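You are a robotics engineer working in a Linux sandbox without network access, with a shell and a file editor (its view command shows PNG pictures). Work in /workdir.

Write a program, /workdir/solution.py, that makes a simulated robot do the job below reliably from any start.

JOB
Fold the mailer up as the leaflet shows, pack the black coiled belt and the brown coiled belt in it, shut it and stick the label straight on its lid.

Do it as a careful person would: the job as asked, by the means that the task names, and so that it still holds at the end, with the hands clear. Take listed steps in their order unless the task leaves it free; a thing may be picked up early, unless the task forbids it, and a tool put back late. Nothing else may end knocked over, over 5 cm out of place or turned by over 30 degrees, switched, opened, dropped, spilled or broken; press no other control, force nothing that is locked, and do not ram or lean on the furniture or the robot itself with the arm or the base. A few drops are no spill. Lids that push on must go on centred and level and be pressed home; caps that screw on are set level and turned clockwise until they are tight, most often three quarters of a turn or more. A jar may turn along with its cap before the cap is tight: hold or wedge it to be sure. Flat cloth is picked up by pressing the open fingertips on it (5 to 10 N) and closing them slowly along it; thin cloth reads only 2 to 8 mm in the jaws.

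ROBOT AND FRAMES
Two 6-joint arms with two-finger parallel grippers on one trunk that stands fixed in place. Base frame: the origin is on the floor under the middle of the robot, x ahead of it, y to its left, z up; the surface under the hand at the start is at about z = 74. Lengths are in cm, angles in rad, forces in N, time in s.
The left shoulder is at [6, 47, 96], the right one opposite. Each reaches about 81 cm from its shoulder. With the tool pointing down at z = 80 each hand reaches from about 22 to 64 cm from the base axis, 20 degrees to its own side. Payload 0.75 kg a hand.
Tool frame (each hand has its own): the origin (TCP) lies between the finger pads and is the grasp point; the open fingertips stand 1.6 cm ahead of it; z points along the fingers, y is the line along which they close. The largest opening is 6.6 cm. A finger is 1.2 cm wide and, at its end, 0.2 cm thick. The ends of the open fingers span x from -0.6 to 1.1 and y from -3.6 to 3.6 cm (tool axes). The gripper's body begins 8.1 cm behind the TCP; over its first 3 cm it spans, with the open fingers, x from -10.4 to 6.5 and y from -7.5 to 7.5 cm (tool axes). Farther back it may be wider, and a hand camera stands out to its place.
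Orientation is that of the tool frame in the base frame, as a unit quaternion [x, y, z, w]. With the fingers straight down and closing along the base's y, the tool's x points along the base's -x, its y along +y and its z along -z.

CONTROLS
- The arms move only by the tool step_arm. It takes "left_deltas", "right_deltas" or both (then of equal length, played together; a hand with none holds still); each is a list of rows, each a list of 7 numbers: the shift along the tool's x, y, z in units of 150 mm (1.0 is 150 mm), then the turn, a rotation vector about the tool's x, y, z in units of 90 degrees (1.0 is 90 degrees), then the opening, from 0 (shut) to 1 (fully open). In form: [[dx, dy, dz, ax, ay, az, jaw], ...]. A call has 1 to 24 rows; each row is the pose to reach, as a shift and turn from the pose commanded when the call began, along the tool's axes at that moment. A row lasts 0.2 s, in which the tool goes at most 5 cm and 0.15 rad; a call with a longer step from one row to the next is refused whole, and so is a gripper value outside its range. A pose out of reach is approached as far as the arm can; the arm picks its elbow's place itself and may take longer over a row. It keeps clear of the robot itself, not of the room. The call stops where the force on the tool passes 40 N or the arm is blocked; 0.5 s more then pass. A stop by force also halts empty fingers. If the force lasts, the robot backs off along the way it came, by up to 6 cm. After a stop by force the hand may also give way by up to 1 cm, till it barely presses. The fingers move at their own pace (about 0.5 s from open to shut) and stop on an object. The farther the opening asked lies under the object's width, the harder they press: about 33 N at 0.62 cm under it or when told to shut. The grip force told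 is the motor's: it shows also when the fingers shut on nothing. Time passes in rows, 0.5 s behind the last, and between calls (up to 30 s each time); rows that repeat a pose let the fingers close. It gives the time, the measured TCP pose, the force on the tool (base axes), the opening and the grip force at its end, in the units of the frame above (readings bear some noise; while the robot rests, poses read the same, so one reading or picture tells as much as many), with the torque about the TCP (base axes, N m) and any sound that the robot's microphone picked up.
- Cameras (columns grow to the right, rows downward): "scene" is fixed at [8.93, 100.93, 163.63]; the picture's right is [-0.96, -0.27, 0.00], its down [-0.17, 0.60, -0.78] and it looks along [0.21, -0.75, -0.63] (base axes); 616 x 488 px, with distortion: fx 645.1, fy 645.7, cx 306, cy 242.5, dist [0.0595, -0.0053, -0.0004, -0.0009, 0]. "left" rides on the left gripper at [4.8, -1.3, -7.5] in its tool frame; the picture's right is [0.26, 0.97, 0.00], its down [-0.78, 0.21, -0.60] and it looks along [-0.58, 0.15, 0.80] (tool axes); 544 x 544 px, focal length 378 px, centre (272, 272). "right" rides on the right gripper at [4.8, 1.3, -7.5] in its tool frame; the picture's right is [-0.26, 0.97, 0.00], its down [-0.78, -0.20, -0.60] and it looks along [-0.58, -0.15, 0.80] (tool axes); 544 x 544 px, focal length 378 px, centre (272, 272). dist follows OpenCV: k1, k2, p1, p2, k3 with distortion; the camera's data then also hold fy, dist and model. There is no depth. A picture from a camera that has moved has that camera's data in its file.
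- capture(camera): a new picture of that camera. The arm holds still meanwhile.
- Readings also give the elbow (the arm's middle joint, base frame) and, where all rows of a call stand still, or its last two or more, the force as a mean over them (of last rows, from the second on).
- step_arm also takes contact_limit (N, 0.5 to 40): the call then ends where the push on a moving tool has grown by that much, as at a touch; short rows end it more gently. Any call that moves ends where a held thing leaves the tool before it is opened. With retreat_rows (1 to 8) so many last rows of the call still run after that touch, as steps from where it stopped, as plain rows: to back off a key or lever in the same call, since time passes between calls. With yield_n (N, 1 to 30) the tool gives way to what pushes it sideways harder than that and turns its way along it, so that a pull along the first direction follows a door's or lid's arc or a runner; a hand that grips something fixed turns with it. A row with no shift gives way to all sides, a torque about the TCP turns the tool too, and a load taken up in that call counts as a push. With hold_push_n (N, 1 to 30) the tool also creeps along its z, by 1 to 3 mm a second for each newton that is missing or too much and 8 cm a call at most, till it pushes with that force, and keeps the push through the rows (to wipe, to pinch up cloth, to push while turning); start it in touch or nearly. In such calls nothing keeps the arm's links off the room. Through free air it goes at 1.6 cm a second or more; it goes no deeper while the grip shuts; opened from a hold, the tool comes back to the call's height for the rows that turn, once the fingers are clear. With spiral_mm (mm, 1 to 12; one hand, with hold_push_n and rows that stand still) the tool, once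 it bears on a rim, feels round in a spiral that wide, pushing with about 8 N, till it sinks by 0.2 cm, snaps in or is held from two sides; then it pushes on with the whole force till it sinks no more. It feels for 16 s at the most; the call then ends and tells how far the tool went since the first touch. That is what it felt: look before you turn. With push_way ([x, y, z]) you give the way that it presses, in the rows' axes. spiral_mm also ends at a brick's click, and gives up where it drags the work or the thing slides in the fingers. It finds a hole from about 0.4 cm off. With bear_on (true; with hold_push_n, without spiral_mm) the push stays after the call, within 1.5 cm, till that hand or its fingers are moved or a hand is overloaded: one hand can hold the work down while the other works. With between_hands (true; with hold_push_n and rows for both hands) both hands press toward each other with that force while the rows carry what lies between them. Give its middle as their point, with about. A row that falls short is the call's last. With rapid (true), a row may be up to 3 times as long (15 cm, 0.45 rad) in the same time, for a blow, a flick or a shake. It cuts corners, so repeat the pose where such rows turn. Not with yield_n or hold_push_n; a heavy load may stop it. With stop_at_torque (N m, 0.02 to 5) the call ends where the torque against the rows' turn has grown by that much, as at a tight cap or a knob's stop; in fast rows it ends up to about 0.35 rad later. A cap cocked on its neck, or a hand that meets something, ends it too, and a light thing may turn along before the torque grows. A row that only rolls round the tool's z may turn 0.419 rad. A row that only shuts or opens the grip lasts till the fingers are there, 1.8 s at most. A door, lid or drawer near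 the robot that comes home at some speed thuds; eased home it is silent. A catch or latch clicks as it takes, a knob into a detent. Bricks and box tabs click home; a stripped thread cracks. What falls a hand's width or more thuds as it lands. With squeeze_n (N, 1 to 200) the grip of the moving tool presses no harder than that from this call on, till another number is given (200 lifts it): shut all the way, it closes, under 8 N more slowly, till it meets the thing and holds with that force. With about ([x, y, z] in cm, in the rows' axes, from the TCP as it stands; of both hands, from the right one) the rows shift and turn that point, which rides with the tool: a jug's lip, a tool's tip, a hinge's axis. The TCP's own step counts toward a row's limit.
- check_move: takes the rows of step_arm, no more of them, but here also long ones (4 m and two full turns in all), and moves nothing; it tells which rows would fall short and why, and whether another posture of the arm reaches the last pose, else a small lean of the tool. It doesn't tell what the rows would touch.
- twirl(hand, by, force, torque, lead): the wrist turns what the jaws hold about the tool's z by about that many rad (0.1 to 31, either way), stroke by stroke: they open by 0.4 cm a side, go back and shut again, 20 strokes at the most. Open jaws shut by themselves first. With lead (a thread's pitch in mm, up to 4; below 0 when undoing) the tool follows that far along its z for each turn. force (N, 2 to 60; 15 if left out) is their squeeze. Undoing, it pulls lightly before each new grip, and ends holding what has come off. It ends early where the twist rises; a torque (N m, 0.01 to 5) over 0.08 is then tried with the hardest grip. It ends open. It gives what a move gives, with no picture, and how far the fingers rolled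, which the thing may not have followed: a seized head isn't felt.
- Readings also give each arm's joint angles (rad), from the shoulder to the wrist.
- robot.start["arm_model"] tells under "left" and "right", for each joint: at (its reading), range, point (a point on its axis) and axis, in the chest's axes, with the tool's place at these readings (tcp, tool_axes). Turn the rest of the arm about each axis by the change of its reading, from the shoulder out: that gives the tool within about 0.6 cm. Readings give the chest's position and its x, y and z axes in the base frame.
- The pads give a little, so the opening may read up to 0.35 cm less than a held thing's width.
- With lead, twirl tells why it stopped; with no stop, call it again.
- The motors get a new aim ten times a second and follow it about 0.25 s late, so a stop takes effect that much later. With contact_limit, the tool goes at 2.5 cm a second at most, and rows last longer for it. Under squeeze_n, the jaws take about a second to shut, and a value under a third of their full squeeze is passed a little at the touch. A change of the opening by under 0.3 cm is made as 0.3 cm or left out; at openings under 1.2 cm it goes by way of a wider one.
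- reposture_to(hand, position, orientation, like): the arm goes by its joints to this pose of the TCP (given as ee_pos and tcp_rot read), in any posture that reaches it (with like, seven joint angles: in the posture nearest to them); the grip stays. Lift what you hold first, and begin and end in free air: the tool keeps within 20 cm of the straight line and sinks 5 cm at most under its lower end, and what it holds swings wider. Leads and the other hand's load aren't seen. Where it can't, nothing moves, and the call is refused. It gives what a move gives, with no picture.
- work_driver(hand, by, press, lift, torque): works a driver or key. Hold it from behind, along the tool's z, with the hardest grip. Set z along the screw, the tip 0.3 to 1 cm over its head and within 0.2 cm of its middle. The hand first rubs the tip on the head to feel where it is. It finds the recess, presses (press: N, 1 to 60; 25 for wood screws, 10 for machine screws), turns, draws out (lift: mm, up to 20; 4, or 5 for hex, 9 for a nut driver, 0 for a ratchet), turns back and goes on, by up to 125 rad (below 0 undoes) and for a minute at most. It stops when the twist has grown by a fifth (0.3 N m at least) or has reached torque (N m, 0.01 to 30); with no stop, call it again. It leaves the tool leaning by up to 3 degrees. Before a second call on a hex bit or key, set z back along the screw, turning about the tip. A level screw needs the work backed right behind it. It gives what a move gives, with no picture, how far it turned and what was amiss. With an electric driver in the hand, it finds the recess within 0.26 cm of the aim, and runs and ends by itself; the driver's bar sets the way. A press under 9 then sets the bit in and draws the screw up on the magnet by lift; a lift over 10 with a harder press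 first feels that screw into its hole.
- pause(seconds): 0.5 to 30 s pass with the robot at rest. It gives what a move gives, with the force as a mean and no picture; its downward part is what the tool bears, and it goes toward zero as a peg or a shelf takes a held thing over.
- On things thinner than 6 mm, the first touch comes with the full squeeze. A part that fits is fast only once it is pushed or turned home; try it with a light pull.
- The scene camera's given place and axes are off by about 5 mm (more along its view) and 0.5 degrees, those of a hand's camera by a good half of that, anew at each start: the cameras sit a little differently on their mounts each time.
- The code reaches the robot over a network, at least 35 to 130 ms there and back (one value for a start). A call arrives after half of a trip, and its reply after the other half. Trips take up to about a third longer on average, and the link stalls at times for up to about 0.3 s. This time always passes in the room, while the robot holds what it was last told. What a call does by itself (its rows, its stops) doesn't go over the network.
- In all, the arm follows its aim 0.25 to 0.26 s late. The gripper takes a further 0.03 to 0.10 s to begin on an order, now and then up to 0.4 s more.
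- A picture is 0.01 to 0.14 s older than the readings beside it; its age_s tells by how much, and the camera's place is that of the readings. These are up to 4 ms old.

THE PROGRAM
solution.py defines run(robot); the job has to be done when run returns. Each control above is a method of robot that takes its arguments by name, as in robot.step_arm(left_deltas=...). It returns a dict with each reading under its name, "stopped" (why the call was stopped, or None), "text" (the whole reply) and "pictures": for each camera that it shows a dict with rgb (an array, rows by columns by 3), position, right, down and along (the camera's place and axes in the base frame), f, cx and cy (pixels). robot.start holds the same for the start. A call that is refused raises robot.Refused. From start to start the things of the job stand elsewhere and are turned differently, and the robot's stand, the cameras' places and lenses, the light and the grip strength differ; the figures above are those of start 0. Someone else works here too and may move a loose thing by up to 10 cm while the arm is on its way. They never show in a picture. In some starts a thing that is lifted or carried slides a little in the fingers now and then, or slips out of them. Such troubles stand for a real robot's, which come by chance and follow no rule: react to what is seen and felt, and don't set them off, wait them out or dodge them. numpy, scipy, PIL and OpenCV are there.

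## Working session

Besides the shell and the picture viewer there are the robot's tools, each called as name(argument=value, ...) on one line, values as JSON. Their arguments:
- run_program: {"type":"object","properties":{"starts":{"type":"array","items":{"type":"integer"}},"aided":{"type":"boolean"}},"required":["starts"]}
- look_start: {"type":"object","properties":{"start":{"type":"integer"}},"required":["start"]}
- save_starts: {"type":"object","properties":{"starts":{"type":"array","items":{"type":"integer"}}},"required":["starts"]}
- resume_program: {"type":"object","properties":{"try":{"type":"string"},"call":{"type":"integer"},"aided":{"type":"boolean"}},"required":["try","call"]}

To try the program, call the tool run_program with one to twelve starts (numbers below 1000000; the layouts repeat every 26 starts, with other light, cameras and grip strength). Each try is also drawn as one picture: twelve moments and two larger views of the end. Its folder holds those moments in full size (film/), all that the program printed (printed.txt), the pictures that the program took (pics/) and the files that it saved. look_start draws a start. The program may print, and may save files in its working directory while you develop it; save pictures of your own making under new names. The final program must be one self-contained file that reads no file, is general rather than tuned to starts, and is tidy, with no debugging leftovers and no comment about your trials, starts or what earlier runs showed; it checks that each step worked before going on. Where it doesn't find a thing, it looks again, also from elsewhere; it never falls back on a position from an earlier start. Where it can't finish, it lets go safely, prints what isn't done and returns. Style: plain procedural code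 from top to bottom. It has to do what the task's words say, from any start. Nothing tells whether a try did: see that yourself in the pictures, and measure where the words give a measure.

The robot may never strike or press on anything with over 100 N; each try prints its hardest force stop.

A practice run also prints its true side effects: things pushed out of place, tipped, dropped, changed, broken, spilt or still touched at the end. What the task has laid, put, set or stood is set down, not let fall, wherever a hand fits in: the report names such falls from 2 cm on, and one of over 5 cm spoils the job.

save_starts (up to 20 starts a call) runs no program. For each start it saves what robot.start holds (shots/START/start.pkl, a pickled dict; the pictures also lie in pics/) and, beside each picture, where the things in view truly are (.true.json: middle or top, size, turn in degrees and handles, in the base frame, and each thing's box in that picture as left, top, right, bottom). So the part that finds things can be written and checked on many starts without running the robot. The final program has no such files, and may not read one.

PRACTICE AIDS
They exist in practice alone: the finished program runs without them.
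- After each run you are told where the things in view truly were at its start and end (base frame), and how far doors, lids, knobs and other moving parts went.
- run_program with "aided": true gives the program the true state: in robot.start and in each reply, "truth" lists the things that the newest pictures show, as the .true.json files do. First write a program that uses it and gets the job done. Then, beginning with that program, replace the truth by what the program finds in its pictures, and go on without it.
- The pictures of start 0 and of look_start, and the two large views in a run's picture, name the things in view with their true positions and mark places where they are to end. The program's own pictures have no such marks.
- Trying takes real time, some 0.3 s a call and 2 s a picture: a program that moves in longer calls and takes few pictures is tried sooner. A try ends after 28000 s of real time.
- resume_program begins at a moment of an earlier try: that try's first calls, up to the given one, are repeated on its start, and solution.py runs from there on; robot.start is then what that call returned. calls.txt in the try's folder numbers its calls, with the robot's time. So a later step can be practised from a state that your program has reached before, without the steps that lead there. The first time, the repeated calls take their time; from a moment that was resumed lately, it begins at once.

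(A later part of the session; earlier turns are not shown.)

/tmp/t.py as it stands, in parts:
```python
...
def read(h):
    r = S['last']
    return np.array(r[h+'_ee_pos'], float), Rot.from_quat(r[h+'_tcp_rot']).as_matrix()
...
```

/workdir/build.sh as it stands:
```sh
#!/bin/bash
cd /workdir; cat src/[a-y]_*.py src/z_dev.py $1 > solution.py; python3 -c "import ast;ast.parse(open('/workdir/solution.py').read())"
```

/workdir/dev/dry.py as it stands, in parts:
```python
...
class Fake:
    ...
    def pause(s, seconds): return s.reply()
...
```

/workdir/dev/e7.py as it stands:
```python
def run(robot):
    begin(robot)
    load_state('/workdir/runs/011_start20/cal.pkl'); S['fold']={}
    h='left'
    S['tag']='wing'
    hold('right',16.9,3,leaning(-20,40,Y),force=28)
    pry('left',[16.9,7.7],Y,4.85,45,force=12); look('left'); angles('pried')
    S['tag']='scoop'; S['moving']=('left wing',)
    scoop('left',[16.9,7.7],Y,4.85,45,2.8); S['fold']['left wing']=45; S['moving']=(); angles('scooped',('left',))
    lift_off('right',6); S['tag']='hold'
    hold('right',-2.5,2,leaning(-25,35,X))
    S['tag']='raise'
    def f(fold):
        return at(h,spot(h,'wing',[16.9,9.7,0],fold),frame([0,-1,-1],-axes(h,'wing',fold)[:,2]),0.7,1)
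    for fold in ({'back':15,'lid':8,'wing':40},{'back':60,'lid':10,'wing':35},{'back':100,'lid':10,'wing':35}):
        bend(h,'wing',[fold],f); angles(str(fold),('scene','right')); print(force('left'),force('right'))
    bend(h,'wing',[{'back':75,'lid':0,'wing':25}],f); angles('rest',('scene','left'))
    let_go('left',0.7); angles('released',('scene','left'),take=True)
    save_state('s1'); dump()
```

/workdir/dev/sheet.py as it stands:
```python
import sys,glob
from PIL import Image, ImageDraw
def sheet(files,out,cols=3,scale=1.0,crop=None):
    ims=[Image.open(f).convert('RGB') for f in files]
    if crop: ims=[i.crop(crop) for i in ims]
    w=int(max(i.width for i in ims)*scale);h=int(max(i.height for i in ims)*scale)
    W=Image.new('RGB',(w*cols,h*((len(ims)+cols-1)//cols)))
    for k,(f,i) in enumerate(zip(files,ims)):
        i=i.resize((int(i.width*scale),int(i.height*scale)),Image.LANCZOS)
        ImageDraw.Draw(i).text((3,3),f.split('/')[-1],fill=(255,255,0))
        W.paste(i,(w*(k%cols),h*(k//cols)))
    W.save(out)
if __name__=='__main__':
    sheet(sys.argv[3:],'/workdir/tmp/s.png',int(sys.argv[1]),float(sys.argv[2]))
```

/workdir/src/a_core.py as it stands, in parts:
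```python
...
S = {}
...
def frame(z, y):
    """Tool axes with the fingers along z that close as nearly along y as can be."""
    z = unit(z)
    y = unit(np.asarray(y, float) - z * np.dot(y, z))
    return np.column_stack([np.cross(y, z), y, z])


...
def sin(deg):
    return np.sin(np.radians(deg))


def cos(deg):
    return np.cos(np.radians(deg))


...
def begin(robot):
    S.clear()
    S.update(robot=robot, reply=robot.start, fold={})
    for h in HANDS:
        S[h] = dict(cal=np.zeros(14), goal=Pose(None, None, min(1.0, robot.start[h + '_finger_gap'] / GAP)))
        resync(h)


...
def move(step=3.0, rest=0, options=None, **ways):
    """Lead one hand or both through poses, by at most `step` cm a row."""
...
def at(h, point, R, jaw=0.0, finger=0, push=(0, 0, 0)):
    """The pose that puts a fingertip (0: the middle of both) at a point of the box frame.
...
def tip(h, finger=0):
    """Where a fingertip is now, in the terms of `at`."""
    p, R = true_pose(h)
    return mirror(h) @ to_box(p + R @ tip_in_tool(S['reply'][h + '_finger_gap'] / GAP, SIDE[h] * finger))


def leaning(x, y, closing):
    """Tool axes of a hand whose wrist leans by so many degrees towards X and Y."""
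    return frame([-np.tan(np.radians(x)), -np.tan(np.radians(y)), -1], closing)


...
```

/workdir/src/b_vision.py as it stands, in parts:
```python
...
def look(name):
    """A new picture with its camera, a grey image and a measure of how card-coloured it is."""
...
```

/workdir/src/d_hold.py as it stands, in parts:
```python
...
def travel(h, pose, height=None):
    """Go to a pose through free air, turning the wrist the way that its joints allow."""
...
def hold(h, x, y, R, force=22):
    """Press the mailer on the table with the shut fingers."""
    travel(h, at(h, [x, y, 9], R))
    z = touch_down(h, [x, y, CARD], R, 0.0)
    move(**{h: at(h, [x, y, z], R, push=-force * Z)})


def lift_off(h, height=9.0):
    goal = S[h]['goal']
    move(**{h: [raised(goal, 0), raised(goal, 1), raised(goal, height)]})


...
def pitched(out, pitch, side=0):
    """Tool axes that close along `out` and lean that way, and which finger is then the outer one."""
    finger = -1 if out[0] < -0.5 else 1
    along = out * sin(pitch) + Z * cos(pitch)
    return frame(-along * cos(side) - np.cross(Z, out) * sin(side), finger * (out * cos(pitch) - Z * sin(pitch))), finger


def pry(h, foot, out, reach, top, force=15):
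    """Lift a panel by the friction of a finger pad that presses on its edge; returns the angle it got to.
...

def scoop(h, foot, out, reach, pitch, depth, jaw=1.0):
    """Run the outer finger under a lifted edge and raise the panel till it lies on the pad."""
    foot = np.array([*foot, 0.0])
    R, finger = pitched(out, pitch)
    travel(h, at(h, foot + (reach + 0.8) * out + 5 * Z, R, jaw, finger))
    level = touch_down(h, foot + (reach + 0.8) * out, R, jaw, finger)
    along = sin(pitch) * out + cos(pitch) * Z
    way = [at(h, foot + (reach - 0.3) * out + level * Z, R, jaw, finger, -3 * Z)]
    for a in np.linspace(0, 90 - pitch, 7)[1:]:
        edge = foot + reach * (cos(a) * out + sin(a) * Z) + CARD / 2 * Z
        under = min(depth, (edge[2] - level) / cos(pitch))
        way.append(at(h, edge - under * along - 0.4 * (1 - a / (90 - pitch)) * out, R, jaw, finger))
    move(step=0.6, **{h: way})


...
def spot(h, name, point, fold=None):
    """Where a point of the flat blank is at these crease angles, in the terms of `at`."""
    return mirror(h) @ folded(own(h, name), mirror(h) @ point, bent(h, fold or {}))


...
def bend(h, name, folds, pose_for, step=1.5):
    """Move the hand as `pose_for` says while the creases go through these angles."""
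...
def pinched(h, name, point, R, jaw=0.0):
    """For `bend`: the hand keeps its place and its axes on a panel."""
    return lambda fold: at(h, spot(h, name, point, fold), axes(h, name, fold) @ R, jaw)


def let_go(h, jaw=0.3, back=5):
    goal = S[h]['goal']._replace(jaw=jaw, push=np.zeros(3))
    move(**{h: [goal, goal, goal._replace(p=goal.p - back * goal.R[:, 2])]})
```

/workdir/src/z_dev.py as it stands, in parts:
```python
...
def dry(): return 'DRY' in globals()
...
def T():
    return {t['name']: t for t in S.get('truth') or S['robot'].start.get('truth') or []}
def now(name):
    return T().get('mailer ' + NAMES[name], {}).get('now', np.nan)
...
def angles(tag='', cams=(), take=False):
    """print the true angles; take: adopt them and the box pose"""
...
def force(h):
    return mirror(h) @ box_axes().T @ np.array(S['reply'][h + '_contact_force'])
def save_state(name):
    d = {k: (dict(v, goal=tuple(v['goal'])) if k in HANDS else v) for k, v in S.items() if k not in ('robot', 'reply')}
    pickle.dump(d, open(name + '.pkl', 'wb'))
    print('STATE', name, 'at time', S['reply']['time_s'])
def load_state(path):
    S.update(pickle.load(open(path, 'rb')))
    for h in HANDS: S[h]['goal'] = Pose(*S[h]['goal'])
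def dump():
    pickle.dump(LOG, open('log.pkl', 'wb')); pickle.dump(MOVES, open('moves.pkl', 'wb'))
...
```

View /workdir/tmp/s.png

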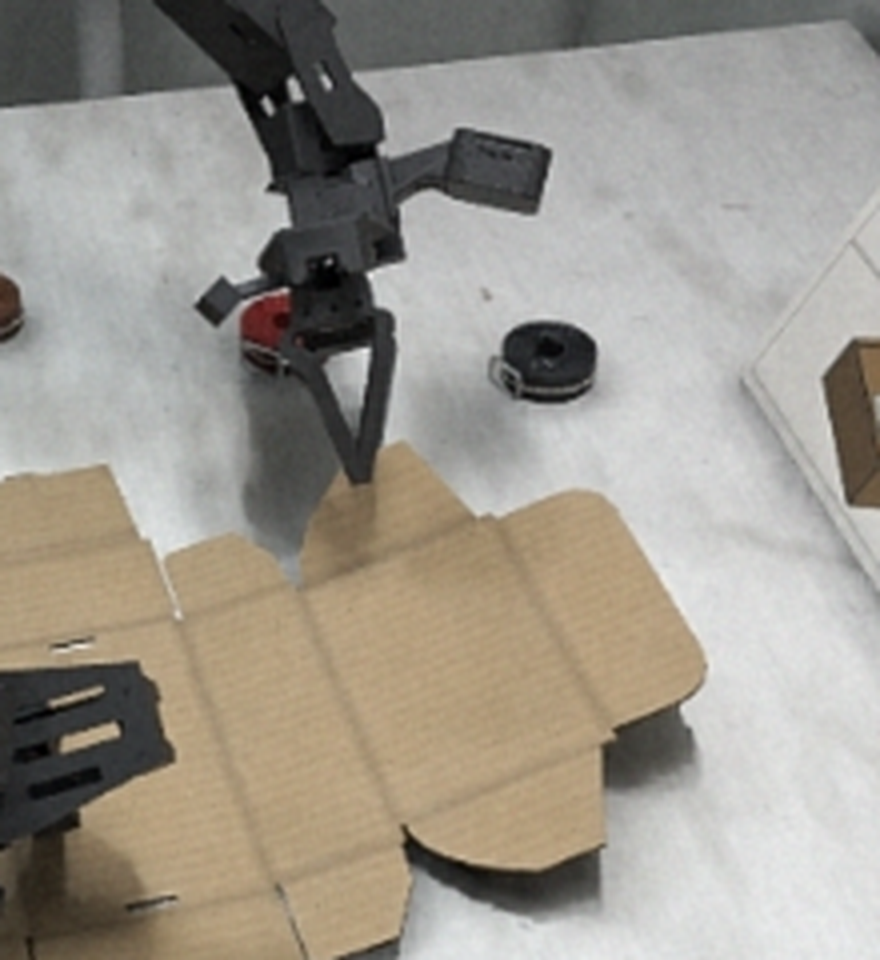

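```bash
cd /workdir && python3 - <<'EOF'
s=open('dev/e7.py').read()
a=s.index("    for fold in ("); b=s.index("    bend(h,'wing',[{'back':75")
s=s[:a]+"""    save_state('s0')
    for fold in ({'back':15,'lid':8,'wing':40},{'back':22},{'back':30},{'back':40},{'back':60,'lid':10,'wing':35},{'back':100,'lid':10,'wing':35}):
        bend(h,'wing',[fold],f); angles(str(fold),('left','scene')); print(tip(h,1),spot(h,'wing',[16.9,9.7,0]))
"""+s[b:]
open('dev/e7.py','w').write(s)
EOF
./build.sh dev/e7.py && python3 dev/dry.py runs/011_start20/cal.pkl v | tail -8
```

```text
[15.78  9.21  5.89] [15.77  9.32  5.04]
[15.08  9.23  7.11] [15.1   9.32  6.29]
[14.1   9.25  8.38] [14.14  9.32  7.62]
[12.64  9.23  9.79] [12.71  9.32  9.07]
[ 9.01  9.38 11.67] [ 9.13  9.42 11.1 ]
[ 1.01  9.46 11.42] [ 1.16  9.42 11.09]
STATE s1 at time 54.39999999999999
dry: calls 30 pics 1 time 54
```

resume_program(try="011_start20", call=31, aided=true)

```text
start 20: the program ran to its end; ended at 110 s after 48 calls; force stops 0; side effects: none; picture: runs/037_start20/film.png
truly, at the start (base frame, cm): mailer middle [33.8, 1.6, 74.1], turned -84.0 degrees; coiled belt middle [61.7, 25.5, 74.9], turned -159.0 degrees; mailer inside top [34.2, 1.7, 74.3], turned -84.0 degrees; coiled belt middle [31.9, 36.9, 74.9], turned 130.0 degrees; label middle [37.5, -29.2, 81.5], turned -101.0 degrees; mailer left inner wall middle [32.0, 19.8, 74.1], turned to -0.0 degrees (shut 90.0, open 0.0); mailer left wall top middle [32.3, 16.6, 74.1], turned to -0.0 degrees (shut 90.0, open 0.0); mailer left back ear middle [40.7, 13.1, 74.1], turned to 0.0 degrees (shut 90.0, open 0.0); mailer left outer wall middle [32.6, 13.4, 74.1], turned to -0.0 degrees (shut 90.0, open 0.0); coiled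 belt middle [48.4, 30.8, 74.9], turned -130.0 degrees; mailer left lid wing middle [48.8, 13.0, 74.1], turned to 0.0 degrees (shut 90.0, open 0.0); mailer right front ear middle [26.9, -9.9, 74.1], turned to -0.0 degrees (shut 90.0, open 0.0); mailer left front ear middle [24.8, 11.5, 74.1], turned to -0.0 degrees (shut 90.0, open 0.0); mailer right outer wall middle [35.0, -10.1, 74.1], turned to -0.0 degrees (shut 90.0, open 0.0); mailer right wall top middle [35.3, -13.4, 74.1], turned to -0.0 degrees (shut 90.0, open 0.0); mailer front wall middle [25.8, 0.8, 74.1], turned to 0.0 degrees (shut 90.0, open 0.0)
truly, at the end (base frame, cm): mailer middle [33.7, -0.2, 74.2], turned -88.0 degrees; coiled belt middle [61.7, 25.5, 74.9], turned -159.0 degrees; mailer inside top [34.1, -0.1, 74.3], turned -88.0 degrees; coiled belt middle [31.9, 36.9, 74.9], turned 130.0 degrees; label middle [37.5, -29.2, 81.5], turned -101.0 degrees; mailer front wall middle [25.6, -0.4, 74.2], turned to 1.1 degrees (shut 90.0, open 0.0); mailer right front ear middle [26.1, -11.2, 74.2], turned to 1.0 degrees (shut 90.0, open 0.0); mailer right outer wall middle [34.1, -12.0, 74.2], turned to 0.6 degrees (shut 90.0, open 0.0); mailer back wall middle [41.8, 0.1, 74.2], turned to -0.6 degrees (shut 90.0, open 0.0); mailer right wall top middle [34.2, -15.2, 74.2], turned to 0.6 degrees (shut 90.0, open 0.0); mailer right back ear middle [42.0, -10.6, 74.2], turned to 0.6 degrees (shut 90.0, open 0.0); mailer left front ear middle [25.4, 10.3, 74.2], turned to 0.2 degrees (shut 90.0, open 0.0); mailer right inner wall middle [34.3, -18.4, 74.3], turned to 0.5 degrees (shut 90.0, open 0.0); mailer left outer wall middle [33.3, 11.6, 74.2], turned to 0.8 degrees (shut 90.0, open 0.0);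 mailer left wall top middle [33.2, 14.9, 74.3], turned to 0.1 degrees (shut 90.0, open 0.0); mailer left inner wall middle [33.0, 18.1, 74.3], turned to 0.1 degrees (shut 90.0, open 0.0)
truly, parts that move: mailer left inner wall turns from 90 (shut) to 0 (open) degrees: -0 at the start, -0 to 0.1 on the way, 0.1 at the end; mailer left wall top turns from 90 (shut) to 0 (open) degrees: -0 at the start, -0 to 0.1 on the way, 0.1 at the end; mailer left back ear turns from 90 (shut) to 0 (open) degrees: 0 at the start, 0 to 0.7 on the way, 0.7 at the end; mailer left outer wall turns from 90 (shut) to 0 (open) degrees: -0 at the start, -0 to 0.8 on the way, 0.8 at the end; mailer left lid wing turns from 90 (shut) to 0 (open) degrees: 0 at the start, 0 to 39.3 on the way, 15.7 at the end; mailer right front ear turns from 90 (shut) to 0 (open) degrees: -0 at the start, -0 to 2.9 on the way, 1 at the end; mailer left front ear turns from 90 (shut) to 0 (open) degrees: -0 at the start, -0 to 0.2 on the way, 0.2 at the end; mailer right outer wall turns from 90 (shut) to 0 (open) degrees: -0 at the start, -0 to 1.3 on the way, 0.6 at the end
   pry in 0.06 angle 39.9 r -0.01
pried t=73 (0.0 -0.0 0.2 y0 t0) lw=15
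scooped t=82 (0.0 -0.0 0.2 y0 t0) lw=34
  !! REACH hold right row 2 (row 2: the arm can't take that pose from this posture; short by 1.8 cm and 0.0 rad) t=90
STATE s0 at time 92.9
{'back': 15, 'lid': 8, 'wing': 40} t=95 (-0.5 -1.6 1.2 y-1 t5) front=2 back=2 lw=22 rfe=3 ro=1
[15.87  9.52  4.85] [15.77  9.32  5.04]
{'back': 22} t=97 (-0.5 -1.7 1.3 y-1 t6) front=4 back=3 lid=1 lw=26 rfe=3 ro=1
[15.3   9.57  6.12] [15.1   9.32  6.29]
{'back': 30} t=99 (-0.3 -1.9 0.2 y-3 t0) front=1 lw=16 rfe=1
[14.08  9.33  7.57] [14.14  9.32  7.62]
{'back': 40} t=101 (-0.3 -1.9 0.2 y-3 t0) front=1 lw=16 rfe=1
[12.66  9.23  8.93] [12.71  9.32  9.07]
{'back': 60, 'lid': 10, 'wing': 35} t=103 (-0.3 -1.9 0.2 y-3 t0) front=1 lw=16 rfe=1
[ 9.17  9.44 10.98] [ 9.13  9.42 11.1 ]
{'back': 100, 'lid': 10, 'wing': 35} t=106 (-0.3 -1.9 0.2 y-3 t0) front=1 rfe=1
[ 1.19  9.56 11.02] [ 1.16  9.42 11.09]
rest t=108 (-0.3 -1.9 0.2 y-3 t0) front=1 rfe=1
released t=110 (-0.3 -1.9 0.2 y-3 t0) front=1 rfe=1
STATE s1 at time 109.5
```

```bash
cd /workdir && cat > dev/mv.py <<'EOF'
import sys,pickle,numpy as np
np.set_printoptions(precision=2,suppress=True,linewidth=200)
M=pickle.load(open('/workdir/runs/%s/moves.pkl'%sys.argv[1],'rb')); h=sys.argv[2]
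sl=slice(*[int(a) for a in sys.argv[3:5]]) if len(sys.argv)>3 else slice(None)
for i,m in list(enumerate(M))[sl]:
    d=m[h]; g=d['goal']; p,R=d['true']
    print(i,d['tag'],'goal',g[0],'true-goal',p-g[0],'rot %.1f'%np.degrees(np.arccos(np.clip((np.trace(R.T@g[1])-1)/2,-1,1))),'F',np.array(d['F']),'STOP' if d['stopped'] else '')
EOF
python3 dev/mv.py 036_start20 right 19 30; python3 dev/mv.py 037_start20 right 19 30; python3 dev/mv.py 036_start20 left 18 30
```

```text
19 hold goal [31.27 -1.48 77.48] true-goal [-0.02 -0.18  4.21] rot 0.5 F [ 0.9 -0.1  2.7] STOP
20 hold goal [31.27 -1.48 75.73] true-goal [-0.08  0.11  0.31] rot 0.4 F [-4.4 -6.8 12.3] 
21 hold goal [31.27 -1.48 76.04] true-goal [-0.11  0.11 -0.02] rot 0.6 F [ 2.8  6.7 24.9] 
22 raise goal [31.27 -1.48 76.04] true-goal [-0.11  0.1  -0.02] rot 0.7 F [ 1.9  5.4 24.9] 
23 raise goal [31.27 -1.48 76.04] true-goal [-0.11  0.09 -0.03] rot 0.8 F [ 1.4  4.4 25.4] 
24 raise goal [31.27 -1.48 76.04] true-goal [-0.11  0.08 -0.03] rot 0.8 F [ 1.2  4.4 26.9] 
25 raise goal [31.27 -1.48 76.04] true-goal [-0.11  0.08 -0.02] rot 0.7 F [ 1.9  4.2 26.3] 
26 raise goal [31.27 -1.48 76.04] true-goal [-0.11  0.08 -0.02] rot 0.7 F [ 2.1  5.  25.3] 
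19 hold goal [31.27 -1.48 77.48] true-goal [ 0.03 -0.13  4.26] rot 0.5 F [ 0.9 -0.4  2.7] STOP
20 hold goal [31.27 -1.48 75.73] true-goal [-0.08 -0.27  4.77] rot 1.1 F [0.5 0.2 2.8] STOP
21 hold goal [31.27 -1.48 80.48] true-goal [-0.78 -2.14 -3.6 ] rot 5.3 F [ 0.1 -0.3  0.9] 
22 raise goal [31.27 -1.48 80.48] true-goal [-0.78 -2.24 -3.65] rot 5.5 F [ 0.  -0.1  2.6] 
23 raise goal [31.27 -1.48 80.48] true-goal [-0.76 -2.27 -3.68] rot 5.5 F [ 0.2 -0.5  2. ] 
24 raise goal [31.27 -1.48 80.48] true-goal [-0.8  -2.28 -3.69] rot 5.6 F [-0.1 -0.5  1.1] 
25 raise goal [31.27 -1.48 80.48] true-goal [-0.77 -2.34 -3.74] rot 5.6 F [ 0.6 -1.4  1.2] 
26 raise goal [31.27 -1.48 80.48] true-goal [-0.81 -2.33 -3.78] rot 5.7 F [-0.3 -1.1  2. ] 
27 raise goal [31.27 -1.48 80.48] true-goal [-0.81 -2.36 -3.81] rot 5.7 F [ 0.2 -0.5  1.7] 
28 raise goal [31.27 -1.48 80.48] true-goal [-0.77 -2.41 -3.84] rot 5.7 F [ 0.  -1.   1.1] 
29 raise goal [31.27 -1.48 80.48] true-goal [-0.81 -2.4  -3.86] rot 5.8 F [-0.3 -0.9  1.5] 
18 hold goal [50.46 11.03 79.09] true-goal [0.08 0.01 0.  ] rot 0.1 F [ 0.1  0.4 -3.6] 
19 hold goal [50.46 11.03 79.09] true-goal [ 0.1  -0.01  0.04] rot 0.1 F [ 0.1  0.3 -3.7] STOP
20 hold goal [50.46 11.03 79.09] true-goal [ 0.16 -0.02  0.16] rot 0.3 F [ 1.3  0.4 -3.3] 
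21 hold goal [50.46 11.03 79.09] true-goal [ 0.18 -0.03  0.21] rot 0.3 F [ 1.   0.  -3.9] 
22 raise goal [48.55 11.73 81.82] true-goal [ 0.08  0.18 -0.45] rot 0.8 F [ 7.1 -4.  -6.3] 
23 raise goal [40.67 11.52 87.44] true-goal [-0.02  0.01 -0.  ] rot 0.2 F [ 5.9 -2.8 -2.7] 
24 raise goal [32.15 11.24 86.9 ] true-goal [-0.03 -0.01  0.13] rot 0.3 F [ 4.9 -3.4 -2.3] 
25 raise goal [38.74 11.71 87.8 ] true-goal [ 0.02  0.02 -0.04] rot 0.3 F [-3.5  2.8 -0.2] 
26 raise goal [38.4  15.23 91.34] true-goal [ 0.1  -0.04 -0.29] rot 0.3 F [ 3.9 -3.6 -2.8] 
```

```bash
cd /workdir && sed -i "s/hold('right',-2.5,2,leaning(-25,35,X))/hold('right',-2,1,leaning(0,35,X))/; s/,{'back':100,'lid':10,'wing':35})/,{'back':75})/; s/\[{'back':75,'lid':0,'wing':25}\]/[{'back':52,'lid':0,'wing':25}]/" dev/e7.py && ./build.sh dev/e7.py && python3 dev/dry.py runs/011_start20/cal.pkl; python3 -c "
import pickle;s=pickle.load(open('/workdir/shots/20/start.pkl','rb'));print([j['range'] for j in s['arm_model']['left']['joints']] if 'joints' in s['arm_model']['left'] else s['arm_model']['left'])"
```

```text
  !! BOX raise left left wing 0.2 tool point [ 0.68  2.31 -1.44] tcp [10.38  9.45 12.3 ]
dry: calls 30 pics 1 time 54
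{'at': [0.64682, 0.15708, 0.0, 1.46311, -0.00052, 1.53781, 0.64368], 'range': [[-3.05433, 3.05433], [-1.81514, 1.22173], [0.0, 0.0], [0.03491, 3.10669], [-3.05433, 3.05433], [-1.8326, 2.19911], [-3.05433, 3.05433]], 'point': [[6.0, 47.0, -4.8], [6.0, 47.0, 0.0], [6.0, 47.0, 0.0], [14.44, 40.63, 28.7], [30.38, 28.59, 27.71], [38.35, 22.57, 27.22], [38.22, 22.67, 16.74]], 'axis': [[0.0, 0.0, -1.0], [0.6027, 0.798, 0.0], [0.0, 0.0, 0.0], [0.6027, 0.798, 0.0], [-0.797, 0.602, 0.0494], [0.6027, 0.798, 0.0005], [0.0128, -0.0103, 0.9999]], 'slides': [False, False, False, False, False, False, False], 'tcp': [38.1, 22.77, 7.24], 'tool_axes': [[-0.9999, 0.0023, 0.012], [0.0025, 0.9999, 0.0103], [-0.012, 0.0103, -0.9999]]}
```

resume_program(try="011_start20", call=31, aided=true)

```text
start 20: the program ran to its end; ended at 110 s after 48 calls; force stops 0; side effects: pk box is still touched; picture: runs/038_start20/film.png
truly, at the start (base frame, cm): mailer middle [33.8, 1.6, 74.1], turned -84.0 degrees; coiled belt middle [61.7, 25.5, 74.9], turned -159.0 degrees; mailer inside top [34.2, 1.7, 74.3], turned -84.0 degrees; coiled belt middle [31.9, 36.9, 74.9], turned 130.0 degrees; label middle [37.5, -29.2, 81.5], turned -101.0 degrees; mailer left inner wall middle [32.0, 19.8, 74.1], turned to -0.0 degrees (shut 90.0, open 0.0); mailer left wall top middle [32.3, 16.6, 74.1], turned to -0.0 degrees (shut 90.0, open 0.0); mailer left back ear middle [40.7, 13.1, 74.1], turned to 0.0 degrees (shut 90.0, open 0.0); mailer left outer wall middle [32.6, 13.4, 74.1], turned to -0.0 degrees (shut 90.0, open 0.0); coiled belt middle [48.4, 30.8, 74.9], turned -130.0 degrees; mailer left lid wing middle [48.8, 13.0, 74.1], turned to 0.0 degrees (shut 90.0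, open 0.0); mailer right front ear middle [26.9, -9.9, 74.1], turned to -0.0 degrees (shut 90.0, open 0.0); mailer left front ear middle [24.8, 11.5, 74.1], turned to -0.0 degrees (shut 90.0, open 0.0); mailer right outer wall middle [35.0, -10.1, 74.1], turned to -0.0 degrees (shut 90.0, open 0.0); mailer right wall top middle [35.3, -13.4, 74.1], turned to -0.0 degrees (shut 90.0, open 0.0); mailer front wall middle [25.8, 0.8, 74.1], turned to 0.0 degrees (shut 90.0, open 0.0)
truly, at the end (base frame, cm): mailer middle [33.9, 0.8, 74.1], turned -86.0 degrees; coiled belt middle [61.7, 25.5, 74.9], turned -159.0 degrees; mailer inside top [34.3, 0.9, 74.3], turned -86.0 degrees; coiled belt middle [31.9, 36.9, 74.9], turned 130.0 degrees; label middle [37.5, -29.2, 81.5], turned -101.0 degrees; mailer front wall middle [25.9, 0.3, 74.2], turned to 1.3 degrees (shut 90.0, open 0.0); mailer back wall middle [42.0, 1.4, 74.2], turned to 0.2 degrees (shut 90.0, open 0.0); mailer right outer wall middle [34.8, -10.9, 74.2], turned to 0.6 degrees (shut 90.0, open 0.0); mailer right front ear middle [26.8, -10.4, 74.3], turned to 1.4 degrees (shut 90.0, open 0.0); mailer left outer wall middle [33.1, 12.6, 74.2], turned to 0.1 degrees (shut 90.0, open 0.0); mailer left front ear middle [25.2, 11.0, 74.2], turned to 0.0 degrees (shut 90.0, open 0.0); mailer right back ear middle [42.6, -9.3, 74.2], turned to 0.7 degrees (shut 90.0, open 0.0); mailer right wall top middle [35.0, -14.2, 74.2], turned to 0.2 degrees (shut 90.0, open 0.0); mailer left back ear middle [41.1, 12.1, 74.2], turned to 0.0 degrees (shut 90.0, open 0.0); mailer left wall top middle [32.8, 15.9, 74.2], turned to -0.0 degrees (shut 90.0, open 0.0); mailer left lid wing middle [49.2, 11.7, 74.9], turned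 to 21.0 degrees (shut 90.0, open 0.0)
truly, parts that move: mailer left inner wall turns from 90 (shut) to 0 (open) degrees: -0 at the start, -0 to -0 on the way, -0 at the end; mailer left wall top turns from 90 (shut) to 0 (open) degrees: -0 at the start, -0 to -0 on the way, -0 at the end; mailer left back ear turns from 90 (shut) to 0 (open) degrees: 0 at the start, 0 to 0 on the way, 0 at the end; mailer left outer wall turns from 90 (shut) to 0 (open) degrees: -0 at the start, -0 to 0.1 on the way, 0.1 at the end; mailer left lid wing turns from 90 (shut) to 0 (open) degrees: 0 at the start, 0 to 43.7 on the way, 21 at the end; mailer right front ear turns from 90 (shut) to 0 (open) degrees: -0 at the start, -0 to 1.4 on the way, 1.4 at the end; mailer left front ear turns from 90 (shut) to 0 (open) degrees: -0 at the start, -0 to -0 on the way, 0 at the end; mailer right outer wall turns from 90 (shut) to 0 (open) degrees: -0 at the start, -0 to 1.3 on the way, 0.6 at the end
   pry in 0.06 angle 39.4 r -0.01
pried t=73 (0.0 -0.1 0.2 y0 t0) lw=15
scooped t=82 (0.0 -0.1 0.2 y0 t0) lw=33
STATE s0 at time 93.3
{'back': 15, 'lid': 8, 'wing': 40} t=95 (-0.0 -0.8 0.1 y-1 t0) front=1 back=11 lid=5 lw=35 rfe=1
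[15.88  9.48  4.61] [15.77  9.32  5.04]
{'back': 22} t=97 (-0.0 -0.8 0.1 y-1 t0) front=1 back=12 lid=6 lw=44 rfe=1
[15.34  9.59  5.92] [15.1   9.32  6.29]
{'back': 30} t=100 (-0.0 -0.8 0.1 y-1 t0) front=1 lw=21 rfe=1
[14.1   9.32  7.59] [14.14  9.32  7.62]
{'back': 40} t=102 (-0.0 -0.8 0.1 y-1 t0) front=1 lw=21 rfe=1
[12.65  9.23  8.9 ] [12.71  9.32  9.07]
{'back': 60, 'lid': 10, 'wing': 35} t=104 (-0.0 -0.8 0.1 y-1 t0) front=1 lw=21 rfe=1
[ 9.18  9.41 11.04] [ 9.13  9.42 11.1 ]
{'back': 75} t=106 (-0.0 -0.8 0.1 y-1 t0) front=1 rfe=1
[ 6.17  9.48 11.67] [ 6.16  9.42 11.76]
rest t=108 (-0.0 -0.8 0.1 y-1 t0) front=1 lw=21 rfe=1
released t=110 (-0.0 -0.9 0.1 y-1 t0) front=1 lw=21 rfe=1
STATE s1 at time 110.0
```

```bash
cd /workdir && python3 - <<'EOF'
s=open('src/d_hold.py').read()
s=s.replace("def scoop(h, foot, out, reach, pitch, depth, jaw=1.0):","def scoop(h, foot, out, reach, pitch, depth, side=0, jaw=1.0):").replace("""    R, finger = pitched(out, pitch)
    travel(h, at(h, foot + (reach + 0.8)""","""    R, finger = pitched(out, pitch, side)
    travel(h, at(h, foot + (reach + 0.8)""")
open('src/d_hold.py','w').write(s)
EOF
cat > dev/e7.py <<'EOF'
def run(robot):
    begin(robot)
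    load_state('/workdir/runs/011_start20/cal.pkl'); S['fold']={}
    h='left'
    S['tag']='ear'
    hold('right',7.6,3,leaning(-5,35,Y),force=28)
    pry(h,[7.6,8.48],Y,4.57,45,force=12); look('left'); angles('pried')
    S['tag']='scoop'; S['moving']=('left back ear',)
    scoop(h,[7.4,8.48],Y,4.57,35,3.0,side=-35); S['fold']['left back ear']=55; S['moving']=(); angles('scooped',('left',))
    f=pinched(h,'back ear',[7.4,10.05,0.14],frame([-sin(35),-cos(35),0],-Z))
    move(step=1.2,rest=1,left=f({})); angles('pinched',('left',)); print(S['reply']['left_finger_gap'])
    S['tag']='away'; lift_off('right',6); travel('right',at('right',[-3,14,14],leaning(-5,25,Y),1.0))
    S['tag']='raise'
    for fold in ({'back':45,'back ear':30},{'back':75,'back ear':10}):
        bend(h,'back ear',[fold],f); angles(str(fold),('right','scene')); print(force(h))
    S['tag']='slide'
    old=S['box'].copy(); way=[]
    for t in np.linspace(0,1,5)[1:]:
        S['box']=old+t*(np.array([41,0,0])-old); way.append(f({}))
    move(step=1,left=way); angles('slid',('right','scene'))
    S['tag']='over'
    for fold in ({'back':106,'back ear':5},{'back':88}):
        bend(h,'back ear',[fold],f); angles(str(fold),('right','scene')); print(force(h))
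    let_go('left',0.3); angles('released',('scene','left'),take=True)
    save_state('s1'); dump()
EOF
./build.sh dev/e7.py && python3 dev/dry.py runs/011_start20/cal.pkl
```

```text
  !! BOX scoop left left back ear 0.1 tool point [ 1.2   1.1  -1.44] tcp [8.6  9.15 3.02]
  !! BOX slide left left back ear 0.1 tool point [ 0.16  1.17 -1.44] tcp [ 4.25 11.51  3.6 ]
dry: calls 26 pics 1 time 48
```

resume_program(try="011_start20", call=31, aided=true)

```text
start 20: the program ran to its end; ended at 104 s after 41 calls; force stops 0; side effects: none; picture: runs/039_start20/film.png
truly, at the start (base frame, cm): mailer middle [33.8, 1.6, 74.1], turned -84.0 degrees; coiled belt middle [61.7, 25.5, 74.9], turned -159.0 degrees; mailer inside top [34.2, 1.7, 74.3], turned -84.0 degrees; coiled belt middle [31.9, 36.9, 74.9], turned 130.0 degrees; label middle [37.5, -29.2, 81.5], turned -101.0 degrees; mailer left inner wall middle [32.0, 19.8, 74.1], turned to -0.0 degrees (shut 90.0, open 0.0); mailer left wall top middle [32.3, 16.6, 74.1], turned to -0.0 degrees (shut 90.0, open 0.0); mailer left back ear middle [40.7, 13.1, 74.1], turned to 0.0 degrees (shut 90.0, open 0.0); mailer left outer wall middle [32.6, 13.4, 74.1], turned to -0.0 degrees (shut 90.0, open 0.0); coiled belt middle [48.4, 30.8, 74.9], turned -130.0 degrees; mailer left lid wing middle [48.8, 13.0, 74.1], turned to 0.0 degrees (shut 90.0, open 0.0); mailer right front ear middle [26.9, -9.9, 74.1], turned to -0.0 degrees (shut 90.0, open 0.0); mailer left front ear middle [24.8, 11.5, 74.1], turned to -0.0 degrees (shut 90.0, open 0.0); mailer right outer wall middle [35.0, -10.1, 74.1], turned to -0.0 degrees (shut 90.0, open 0.0); mailer right wall top middle [35.3, -13.4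, 74.1], turned to -0.0 degrees (shut 90.0, open 0.0); mailer front wall middle [25.8, 0.8, 74.1], turned to 0.0 degrees (shut 90.0, open 0.0)
truly, at the end (base frame, cm): mailer middle [39.9, 0.2, 74.1], turned -87.0 degrees; coiled belt middle [61.7, 25.5, 74.9], turned -159.0 degrees; mailer inside top [40.3, 0.2, 74.3], turned -87.0 degrees; coiled belt middle [31.9, 36.9, 74.9], turned 130.0 degrees; label middle [37.5, -29.2, 81.5], turned -101.0 degrees; mailer left back ear middle [45.8, 11.0, 76.8], turned to 22.8 degrees (shut 90.0, open 0.0); mailer left lid wing middle [52.0, 10.6, 82.2], turned to 0.0 degrees (shut 90.0, open 0.0); mailer left wall top middle [39.2, 15.3, 74.2], turned to -0.0 degrees (shut 90.0, open 0.0); mailer left inner wall middle [39.1, 18.5, 74.2], turned to -0.0 degrees (shut 90.0, open 0.0); mailer left outer wall middle [39.3, 12.0, 74.2], turned to 0.1 degrees (shut 90.0, open 0.0); mailer back wall middle [47.0, 0.5, 76.3], turned to 47.3 degrees (shut 90.0, open 0.0); mailer right front ear middle [32.4, -10.9, 74.2], turned to 0.0 degrees (shut 90.0, open 0.0); mailer left front ear middle [31.4, 10.6, 74.2], turned to 0.3 degrees (shut 90.0, open 0.0); mailer lid middle [52.4, 0.8, 82.2], turned to -0.0 degrees (shut 90.0, open 0.0); coiled belt middle [48.4, 30.8, 74.9], turned -130.0 degrees; mailer right outer wall middle [40.4, -11.6, 74.2], turned to 0.0 degrees (shut 90.0, open 0.0)
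truly, parts that move: mailer left inner wall turns from 90 (shut) to 0 (open) degrees: -0 at the start, -0 to -0 on the way, -0 at the end; mailer left wall top turns from 90 (shut) to 0 (open) degrees: -0 at the start, -0 to -0 on the way, -0 at the end; mailer left back ear turns from 90 (shut) to 0 (open) degrees: 0 at the start, 0 to 54.2 on the way, 22.8 at the end; mailer left outer wall turns from 90 (shut) to 0 (open) degrees: -0 at the start, -0 to 0.4 on the way, 0.1 at the end; mailer left lid wing turns from 90 (shut) to 0 (open) degrees: 0 at the start, 0 to 0 on the way, 0 at the end; mailer right front ear turns from 90 (shut) to 0 (open) degrees: -0 at the start, -0 to -0 on the way, 0 at the end; mailer left front ear turns from 90 (shut) to 0 (open) degrees: -0 at the start, -0 to 0.3 on the way, 0.3 at the end; mailer right outer wall turns from 90 (shut) to 0 (open) degrees: -0 at the start, -0.1 to -0 on the way, 0 at the end
   pry in 0.0 angle 41.8 r 0.01
pried t=74 (0.0 -0.1 0.2 y0 t0) lbe=16
scooped t=83 (0.0 -0.1 0.2 y0 t0) lbe=48
pinched t=85 (0.0 -0.1 0.2 y0 t0) lbe=54
0.17
{'back': 45, 'back ear': 30} t=92 (0.2 0.1 0.2 y1 t1) back=41 lbe=30
[ 4.14 -1.9  -3.3 ]
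{'back': 75, 'back ear': 10} t=94 (0.1 0.1 0.2 y0 t0) back=72 lbe=10
[ 1.54 -0.65  3.5 ]
slid t=98 (-0.4 0.0 0.2 y-1 t0) back=73 lbe=11
{'back': 106, 'back ear': 5} t=100 (-0.2 0.0 0.1 y0 t0) back=104 lbe=6
[ 4.7 -1.3 -2.2]
{'back': 88} t=102 (-0.3 0.0 0.2 y-1 t0) back=87 lbe=6
[-5.5  2.1  4.3]
released t=104 (-0.9 -0.1 0.1 y3 t0) back=47 lbe=23
STATE s1 at time 104.0
```

```bash
cd /workdir && python3 dev/sheet.py 3 0.8 $(ls runs/039_start20/pics/*.png | tail -6)
```

```text
(no output)
```

View /workdir/tmp/s.png

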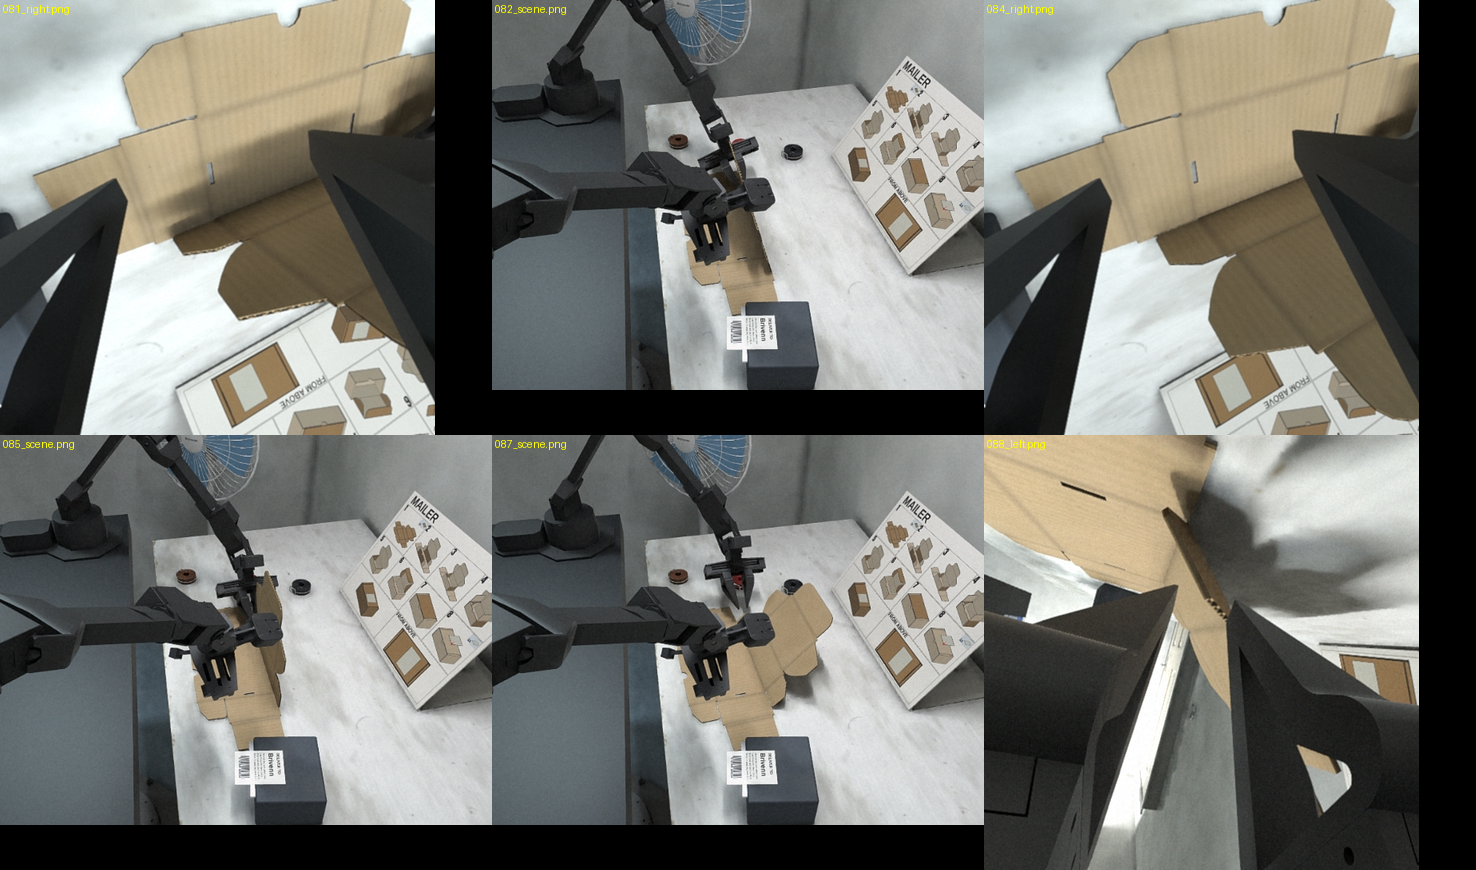

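```bash
cd /workdir && python3 - <<'EOF'
s=open('dev/e7.py').read()
a=s.index("    S['tag']='over'")
s=s[:a]+"""    S['tag']='over'; save_state('s0')
    fo=pinched(h,'back ear',[7.4,10.05,0.14],frame([-sin(35),-cos(35),0],-Z),0.45)
    for top,wait in ((75,0),(106,0),(106,0),(106,10),(112,0)):
        bend(h,'back ear',[{'back':top,'back ear':5}],f); angles('top',('scene',))
        if wait: S['reply']=robot.pause(seconds=wait)
        bend(h,'back ear',[{'back':top-18}],f)
        move(left=[fo({})]*4); angles(' opened',('scene',))
        bend(h,'back ear',[{'back':top-40}],fo); angles(' eased',('scene',))
        S['reply']=robot.pause(seconds=4); angles(' later',('scene',))
        if not dry(): bend(h,'back ear',[{'back':now('back')}],fo)
        move(left=[f({})]*4)
    dump()
"""
open('dev/e7.py','w').write(s)
EOF
./build.sh dev/e7.py && python3 dev/dry.py runs/011_start20/cal.pkl
```

```text
  !! BOX scoop left left back ear 0.1 tool point [ 1.2   1.1  -1.44] tcp [8.6  9.15 3.02]
  !! BOX slide left left back ear 0.1 tool point [ 0.16  1.17 -1.44] tcp [ 4.25 11.51  3.6 ]
  !! SLACK over left -0.06 [48.84 11.21 76.31] [-0.36  1.21  0.96 -1.17  1.44  1.08]
  !! LOW over left -2.1
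  !! BOX over left left back ear 0.1 tool point [ 1.2   0.   -1.44] tcp [ 7.84 11.21  2.31]
dry: calls 48 pics 1 time 89
```

resume_program(try="011_start20", call=31, aided=true)

```text
start 20: the program ran to its end; ended at 194 s after 88 calls; force stops 0; side effects: pk box left back ear is still touched; picture: runs/040_start20/film.png
truly, at the start (base frame, cm): mailer middle [33.8, 1.6, 74.1], turned -84.0 degrees; coiled belt middle [61.7, 25.5, 74.9], turned -159.0 degrees; mailer inside top [34.2, 1.7, 74.3], turned -84.0 degrees; coiled belt middle [31.9, 36.9, 74.9], turned 130.0 degrees; label middle [37.5, -29.2, 81.5], turned -101.0 degrees; mailer left inner wall middle [32.0, 19.8, 74.1], turned to -0.0 degrees (shut 90.0, open 0.0); mailer left wall top middle [32.3, 16.6, 74.1], turned to -0.0 degrees (shut 90.0, open 0.0); mailer left back ear middle [40.7, 13.1, 74.1], turned to 0.0 degrees (shut 90.0, open 0.0); mailer left outer wall middle [32.6, 13.4, 74.1], turned to -0.0 degrees (shut 90.0, open 0.0); coiled belt middle [48.4, 30.8, 74.9], turned -130.0 degrees; mailer left lid wing middle [48.8, 13.0, 74.1], turned to 0.0 degrees (shut 90.0, open 0.0); mailer right front ear middle [26.9, -9.9, 74.1], turned to -0.0 degrees (shut 90.0, open 0.0); mailer left front ear middle [24.8, 11.5, 74.1], turned to -0.0 degrees (shut 90.0, open 0.0); mailer right outer wall middle [35.0, -10.1, 74.1], turned to -0.0 degrees (shut 90.0, open 0.0); mailer right wall top middle [35.3, -13.4, 74.1], turned to -0.0 degrees (shut 90.0, open 0.0); mailer front wall middle [25.8, 0.8, 74.1], turned to 0.0 degrees (shut 90.0, open 0.0)
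truly, at the end (base frame, cm): mailer middle [39.2, -0.2, 74.2], turned -98.0 degrees; coiled belt middle [61.7, 25.5, 74.9], turned -159.0 degrees; mailer inside top [39.6, -0.3, 74.3], turned -98.0 degrees; coiled belt middle [31.9, 36.9, 74.9], turned 130.0 degrees; label middle [37.5, -29.2, 81.5], turned -101.0 degrees; mailer left back ear middle [47.1, 9.4, 76.7], turned to 9.8 degrees (shut 90.0, open 0.0); mailer left outer wall middle [40.9, 11.4, 74.2], turned to 0.4 degrees (shut 90.0, open 0.0); mailer left wall top middle [41.4, 14.7, 74.2], turned to 0.6 degrees (shut 90.0, open 0.0); mailer left lid wing middle [51.8, 7.9, 83.2], turned to 0.1 degrees (shut 90.0, open 0.0); mailer left inner wall middle [41.9, 17.9, 74.3], turned to 0.4 degrees (shut 90.0, open 0.0); mailer back wall middle [46.0, -1.2, 76.6], turned to 55.8 degrees (shut 90.0, open 0.0); mailer lid middle [50.4, -1.9, 83.1], turned to -0.5 degrees (shut 90.0, open 0.0); mailer left front ear middle [32.9, 11.5, 74.3], turned to 1.2 degrees (shut 90.0, open 0.0); mailer right front ear middle [29.8, -9.7, 74.2], turned to 1.1 degrees (shut 90.0, open 0.0); mailer right wall top middle [37.0, -15.2, 74.2], turned to 0.0 degrees (shut 90.0, open 0.0); mailer right outer wall middle [37.5, -11.9, 74.2], turned to 0.1 degrees (shut 90.0, open 0.0)
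truly, parts that move: mailer left inner wall turns from 90 (shut) to 0 (open) degrees: -0 at the start, -0 to 0.5 on the way, 0.4 at the end; mailer left wall top turns from 90 (shut) to 0 (open) degrees: -0 at the start, -0 to 0.7 on the way, 0.6 at the end; mailer left back ear turns from 90 (shut) to 0 (open) degrees: 0 at the start, 0 to 54.4 on the way, 9.8 at the end; mailer left outer wall turns from 90 (shut) to 0 (open) degrees: -0 at the start, -2.5 to 2.1 on the way, 0.4 at the end; mailer left lid wing turns from 90 (shut) to 0 (open) degrees: 0 at the start, 0 to 0.1 on the way, 0.1 at the end; mailer right front ear turns from 90 (shut) to 0 (open) degrees: -0 at the start, -0 to 1.1 on the way, 1.1 at the end; mailer left front ear turns from 90 (shut) to 0 (open) degrees: -0 at the start, -0 to 1.9 on the way, 1.2 at the end; mailer right outer wall turns from 90 (shut) to 0 (open) degrees: -0 at the start, -0 to 0.8 on the way, 0.1 at the end
   pry in 0.01 angle 40.8 r 0.02
pried t=73 (0.0 -0.1 0.2 y0 t0) lbe=15
scooped t=83 (0.0 -0.1 0.2 y0 t0) lbe=48
pinched t=84 (0.0 -0.1 0.2 y0 t0) lbe=54
0.17
{'back': 45, 'back ear': 30} t=92 (0.0 -0.0 0.2 y0 t1) back=41 lbe=30
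[ 5.73 -2.06 -2.2 ]
{'back': 75, 'back ear': 10} t=94 (-0.2 -0.1 0.1 y0 t0) back=72 lbe=11
[ 2.09 -3.32  4.9 ]
slid t=97 (-0.8 -0.2 0.2 y-3 t0) back=72 lbe=12
STATE s0 at time 97.3
top t=100 (-0.8 -0.2 0.1 y-3 t0) back=72 lbe=7
 opened t=103 (-0.7 -0.1 0.2 y-2 t0) back=35 lbe=21
 eased t=105 (-0.7 -0.1 0.2 y-2 t0) back=35 lbe=21
 later t=110 (-0.7 -0.1 0.2 y-2 t0) back=35 lbe=21
top t=117 (-0.9 -0.7 0.2 y-7 t0) back=103 lbe=10 rfe=1
 opened t=121 (-1.2 -0.8 0.1 y-4 t0) back=48 lfe=1 lbe=22 rfe=1
 eased t=123 (-1.3 -0.8 0.1 y-4 t0) back=47 lfe=1 lbe=21 rfe=1
 later t=128 (-1.3 -0.8 0.1 y-4 t0) back=47 lfe=1 lbe=21 rfe=1
top t=134 (-1.0 -0.6 0.2 y-6 t0) back=104 lfe=1 lbe=11 rfe=1
 opened t=138 (-1.4 -0.7 0.1 y-6 t0) back=50 lfe=1 lbe=21
 eased t=140 (-1.4 -0.7 0.1 y-6 t0) back=50 lfe=1 lbe=21
 later t=145 (-1.4 -0.7 0.1 y-6 t0) back=50 lfe=1 lbe=21
top t=151 (-1.5 -0.5 0.2 y-9 t1) back=103 lfe=1 lbe=14 lo=-1
 opened t=166 (-1.5 -0.6 0.1 y-7 t0) back=56 lfe=1 lbe=18
 eased t=168 (-1.5 -0.6 0.1 y-7 t0) back=56 lfe=1 lbe=18
 later t=173 (-1.5 -0.6 0.1 y-7 t0) back=56 lfe=1 lbe=18
  !! REACH over left  row 12 (row 12: joint 6 at its end (1 is at the shoulder); short by 0.3 cm and 0.035 rad) t=180
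top t=180 (-1.7 -0.6 0.3 y-9 t1) back=107 lfe=1 lbe=14 lo=-2
 opened t=183 (-2.0 -0.5 0.1 y-8 t0) back=57 lfe=1 lbe=20 rfe=1
 eased t=185 (-2.0 -0.5 0.1 y-8 t0) back=57 lfe=1 lbe=20 rfe=1
 later t=190 (-2.0 -0.5 0.1 y-8 t0) back=57 lfe=1 lbe=20 rfe=1
```

```bash
cd /workdir && grep -n " 97\.[0-9] s" runs/040_start20/calls.txt; cat > dev/e8.py <<'EOF'
def run(robot):
    begin(robot)
    load_state('/workdir/runs/040_start20/s0.pkl'); h='left'
    G=frame([-sin(35),-cos(35),0],-Z)
    f=pinched(h,'back ear',[7.4,10.05,0.14],G); fo=pinched(h,'back ear',[7.4,10.05,0.14],G,0.45)
    for top,wait in ((105,30),(105,30),(105,60),(105,120),(105,240)):
        bend(h,'back ear',[{'back':top,'back ear':5}],f); angles('top',('scene',))
        for i in range(wait//30): S['reply']=robot.pause(seconds=30)
        bend(h,'back ear',[{'back':top-18}],f)
        move(left=[fo({})]*4); angles(' opened',('scene',))
        bend(h,'back ear',[{'back':top-35}],fo); angles(' eased',('scene',))
        if not dry(): bend(h,'back ear',[{'back':now('back')}],fo)
        if wait==240:
            let_go(h,0.45)
            for i in range(4): S['reply']=robot.pause(seconds=30); angles(' later',('scene',))
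        else: move(left=[f({})]*4)
EOF
./build.sh dev/e8.py
```

```text
61:61 97.3 s step_arm
62:62 97.5 s capture
63:63 97.6 s capture
```

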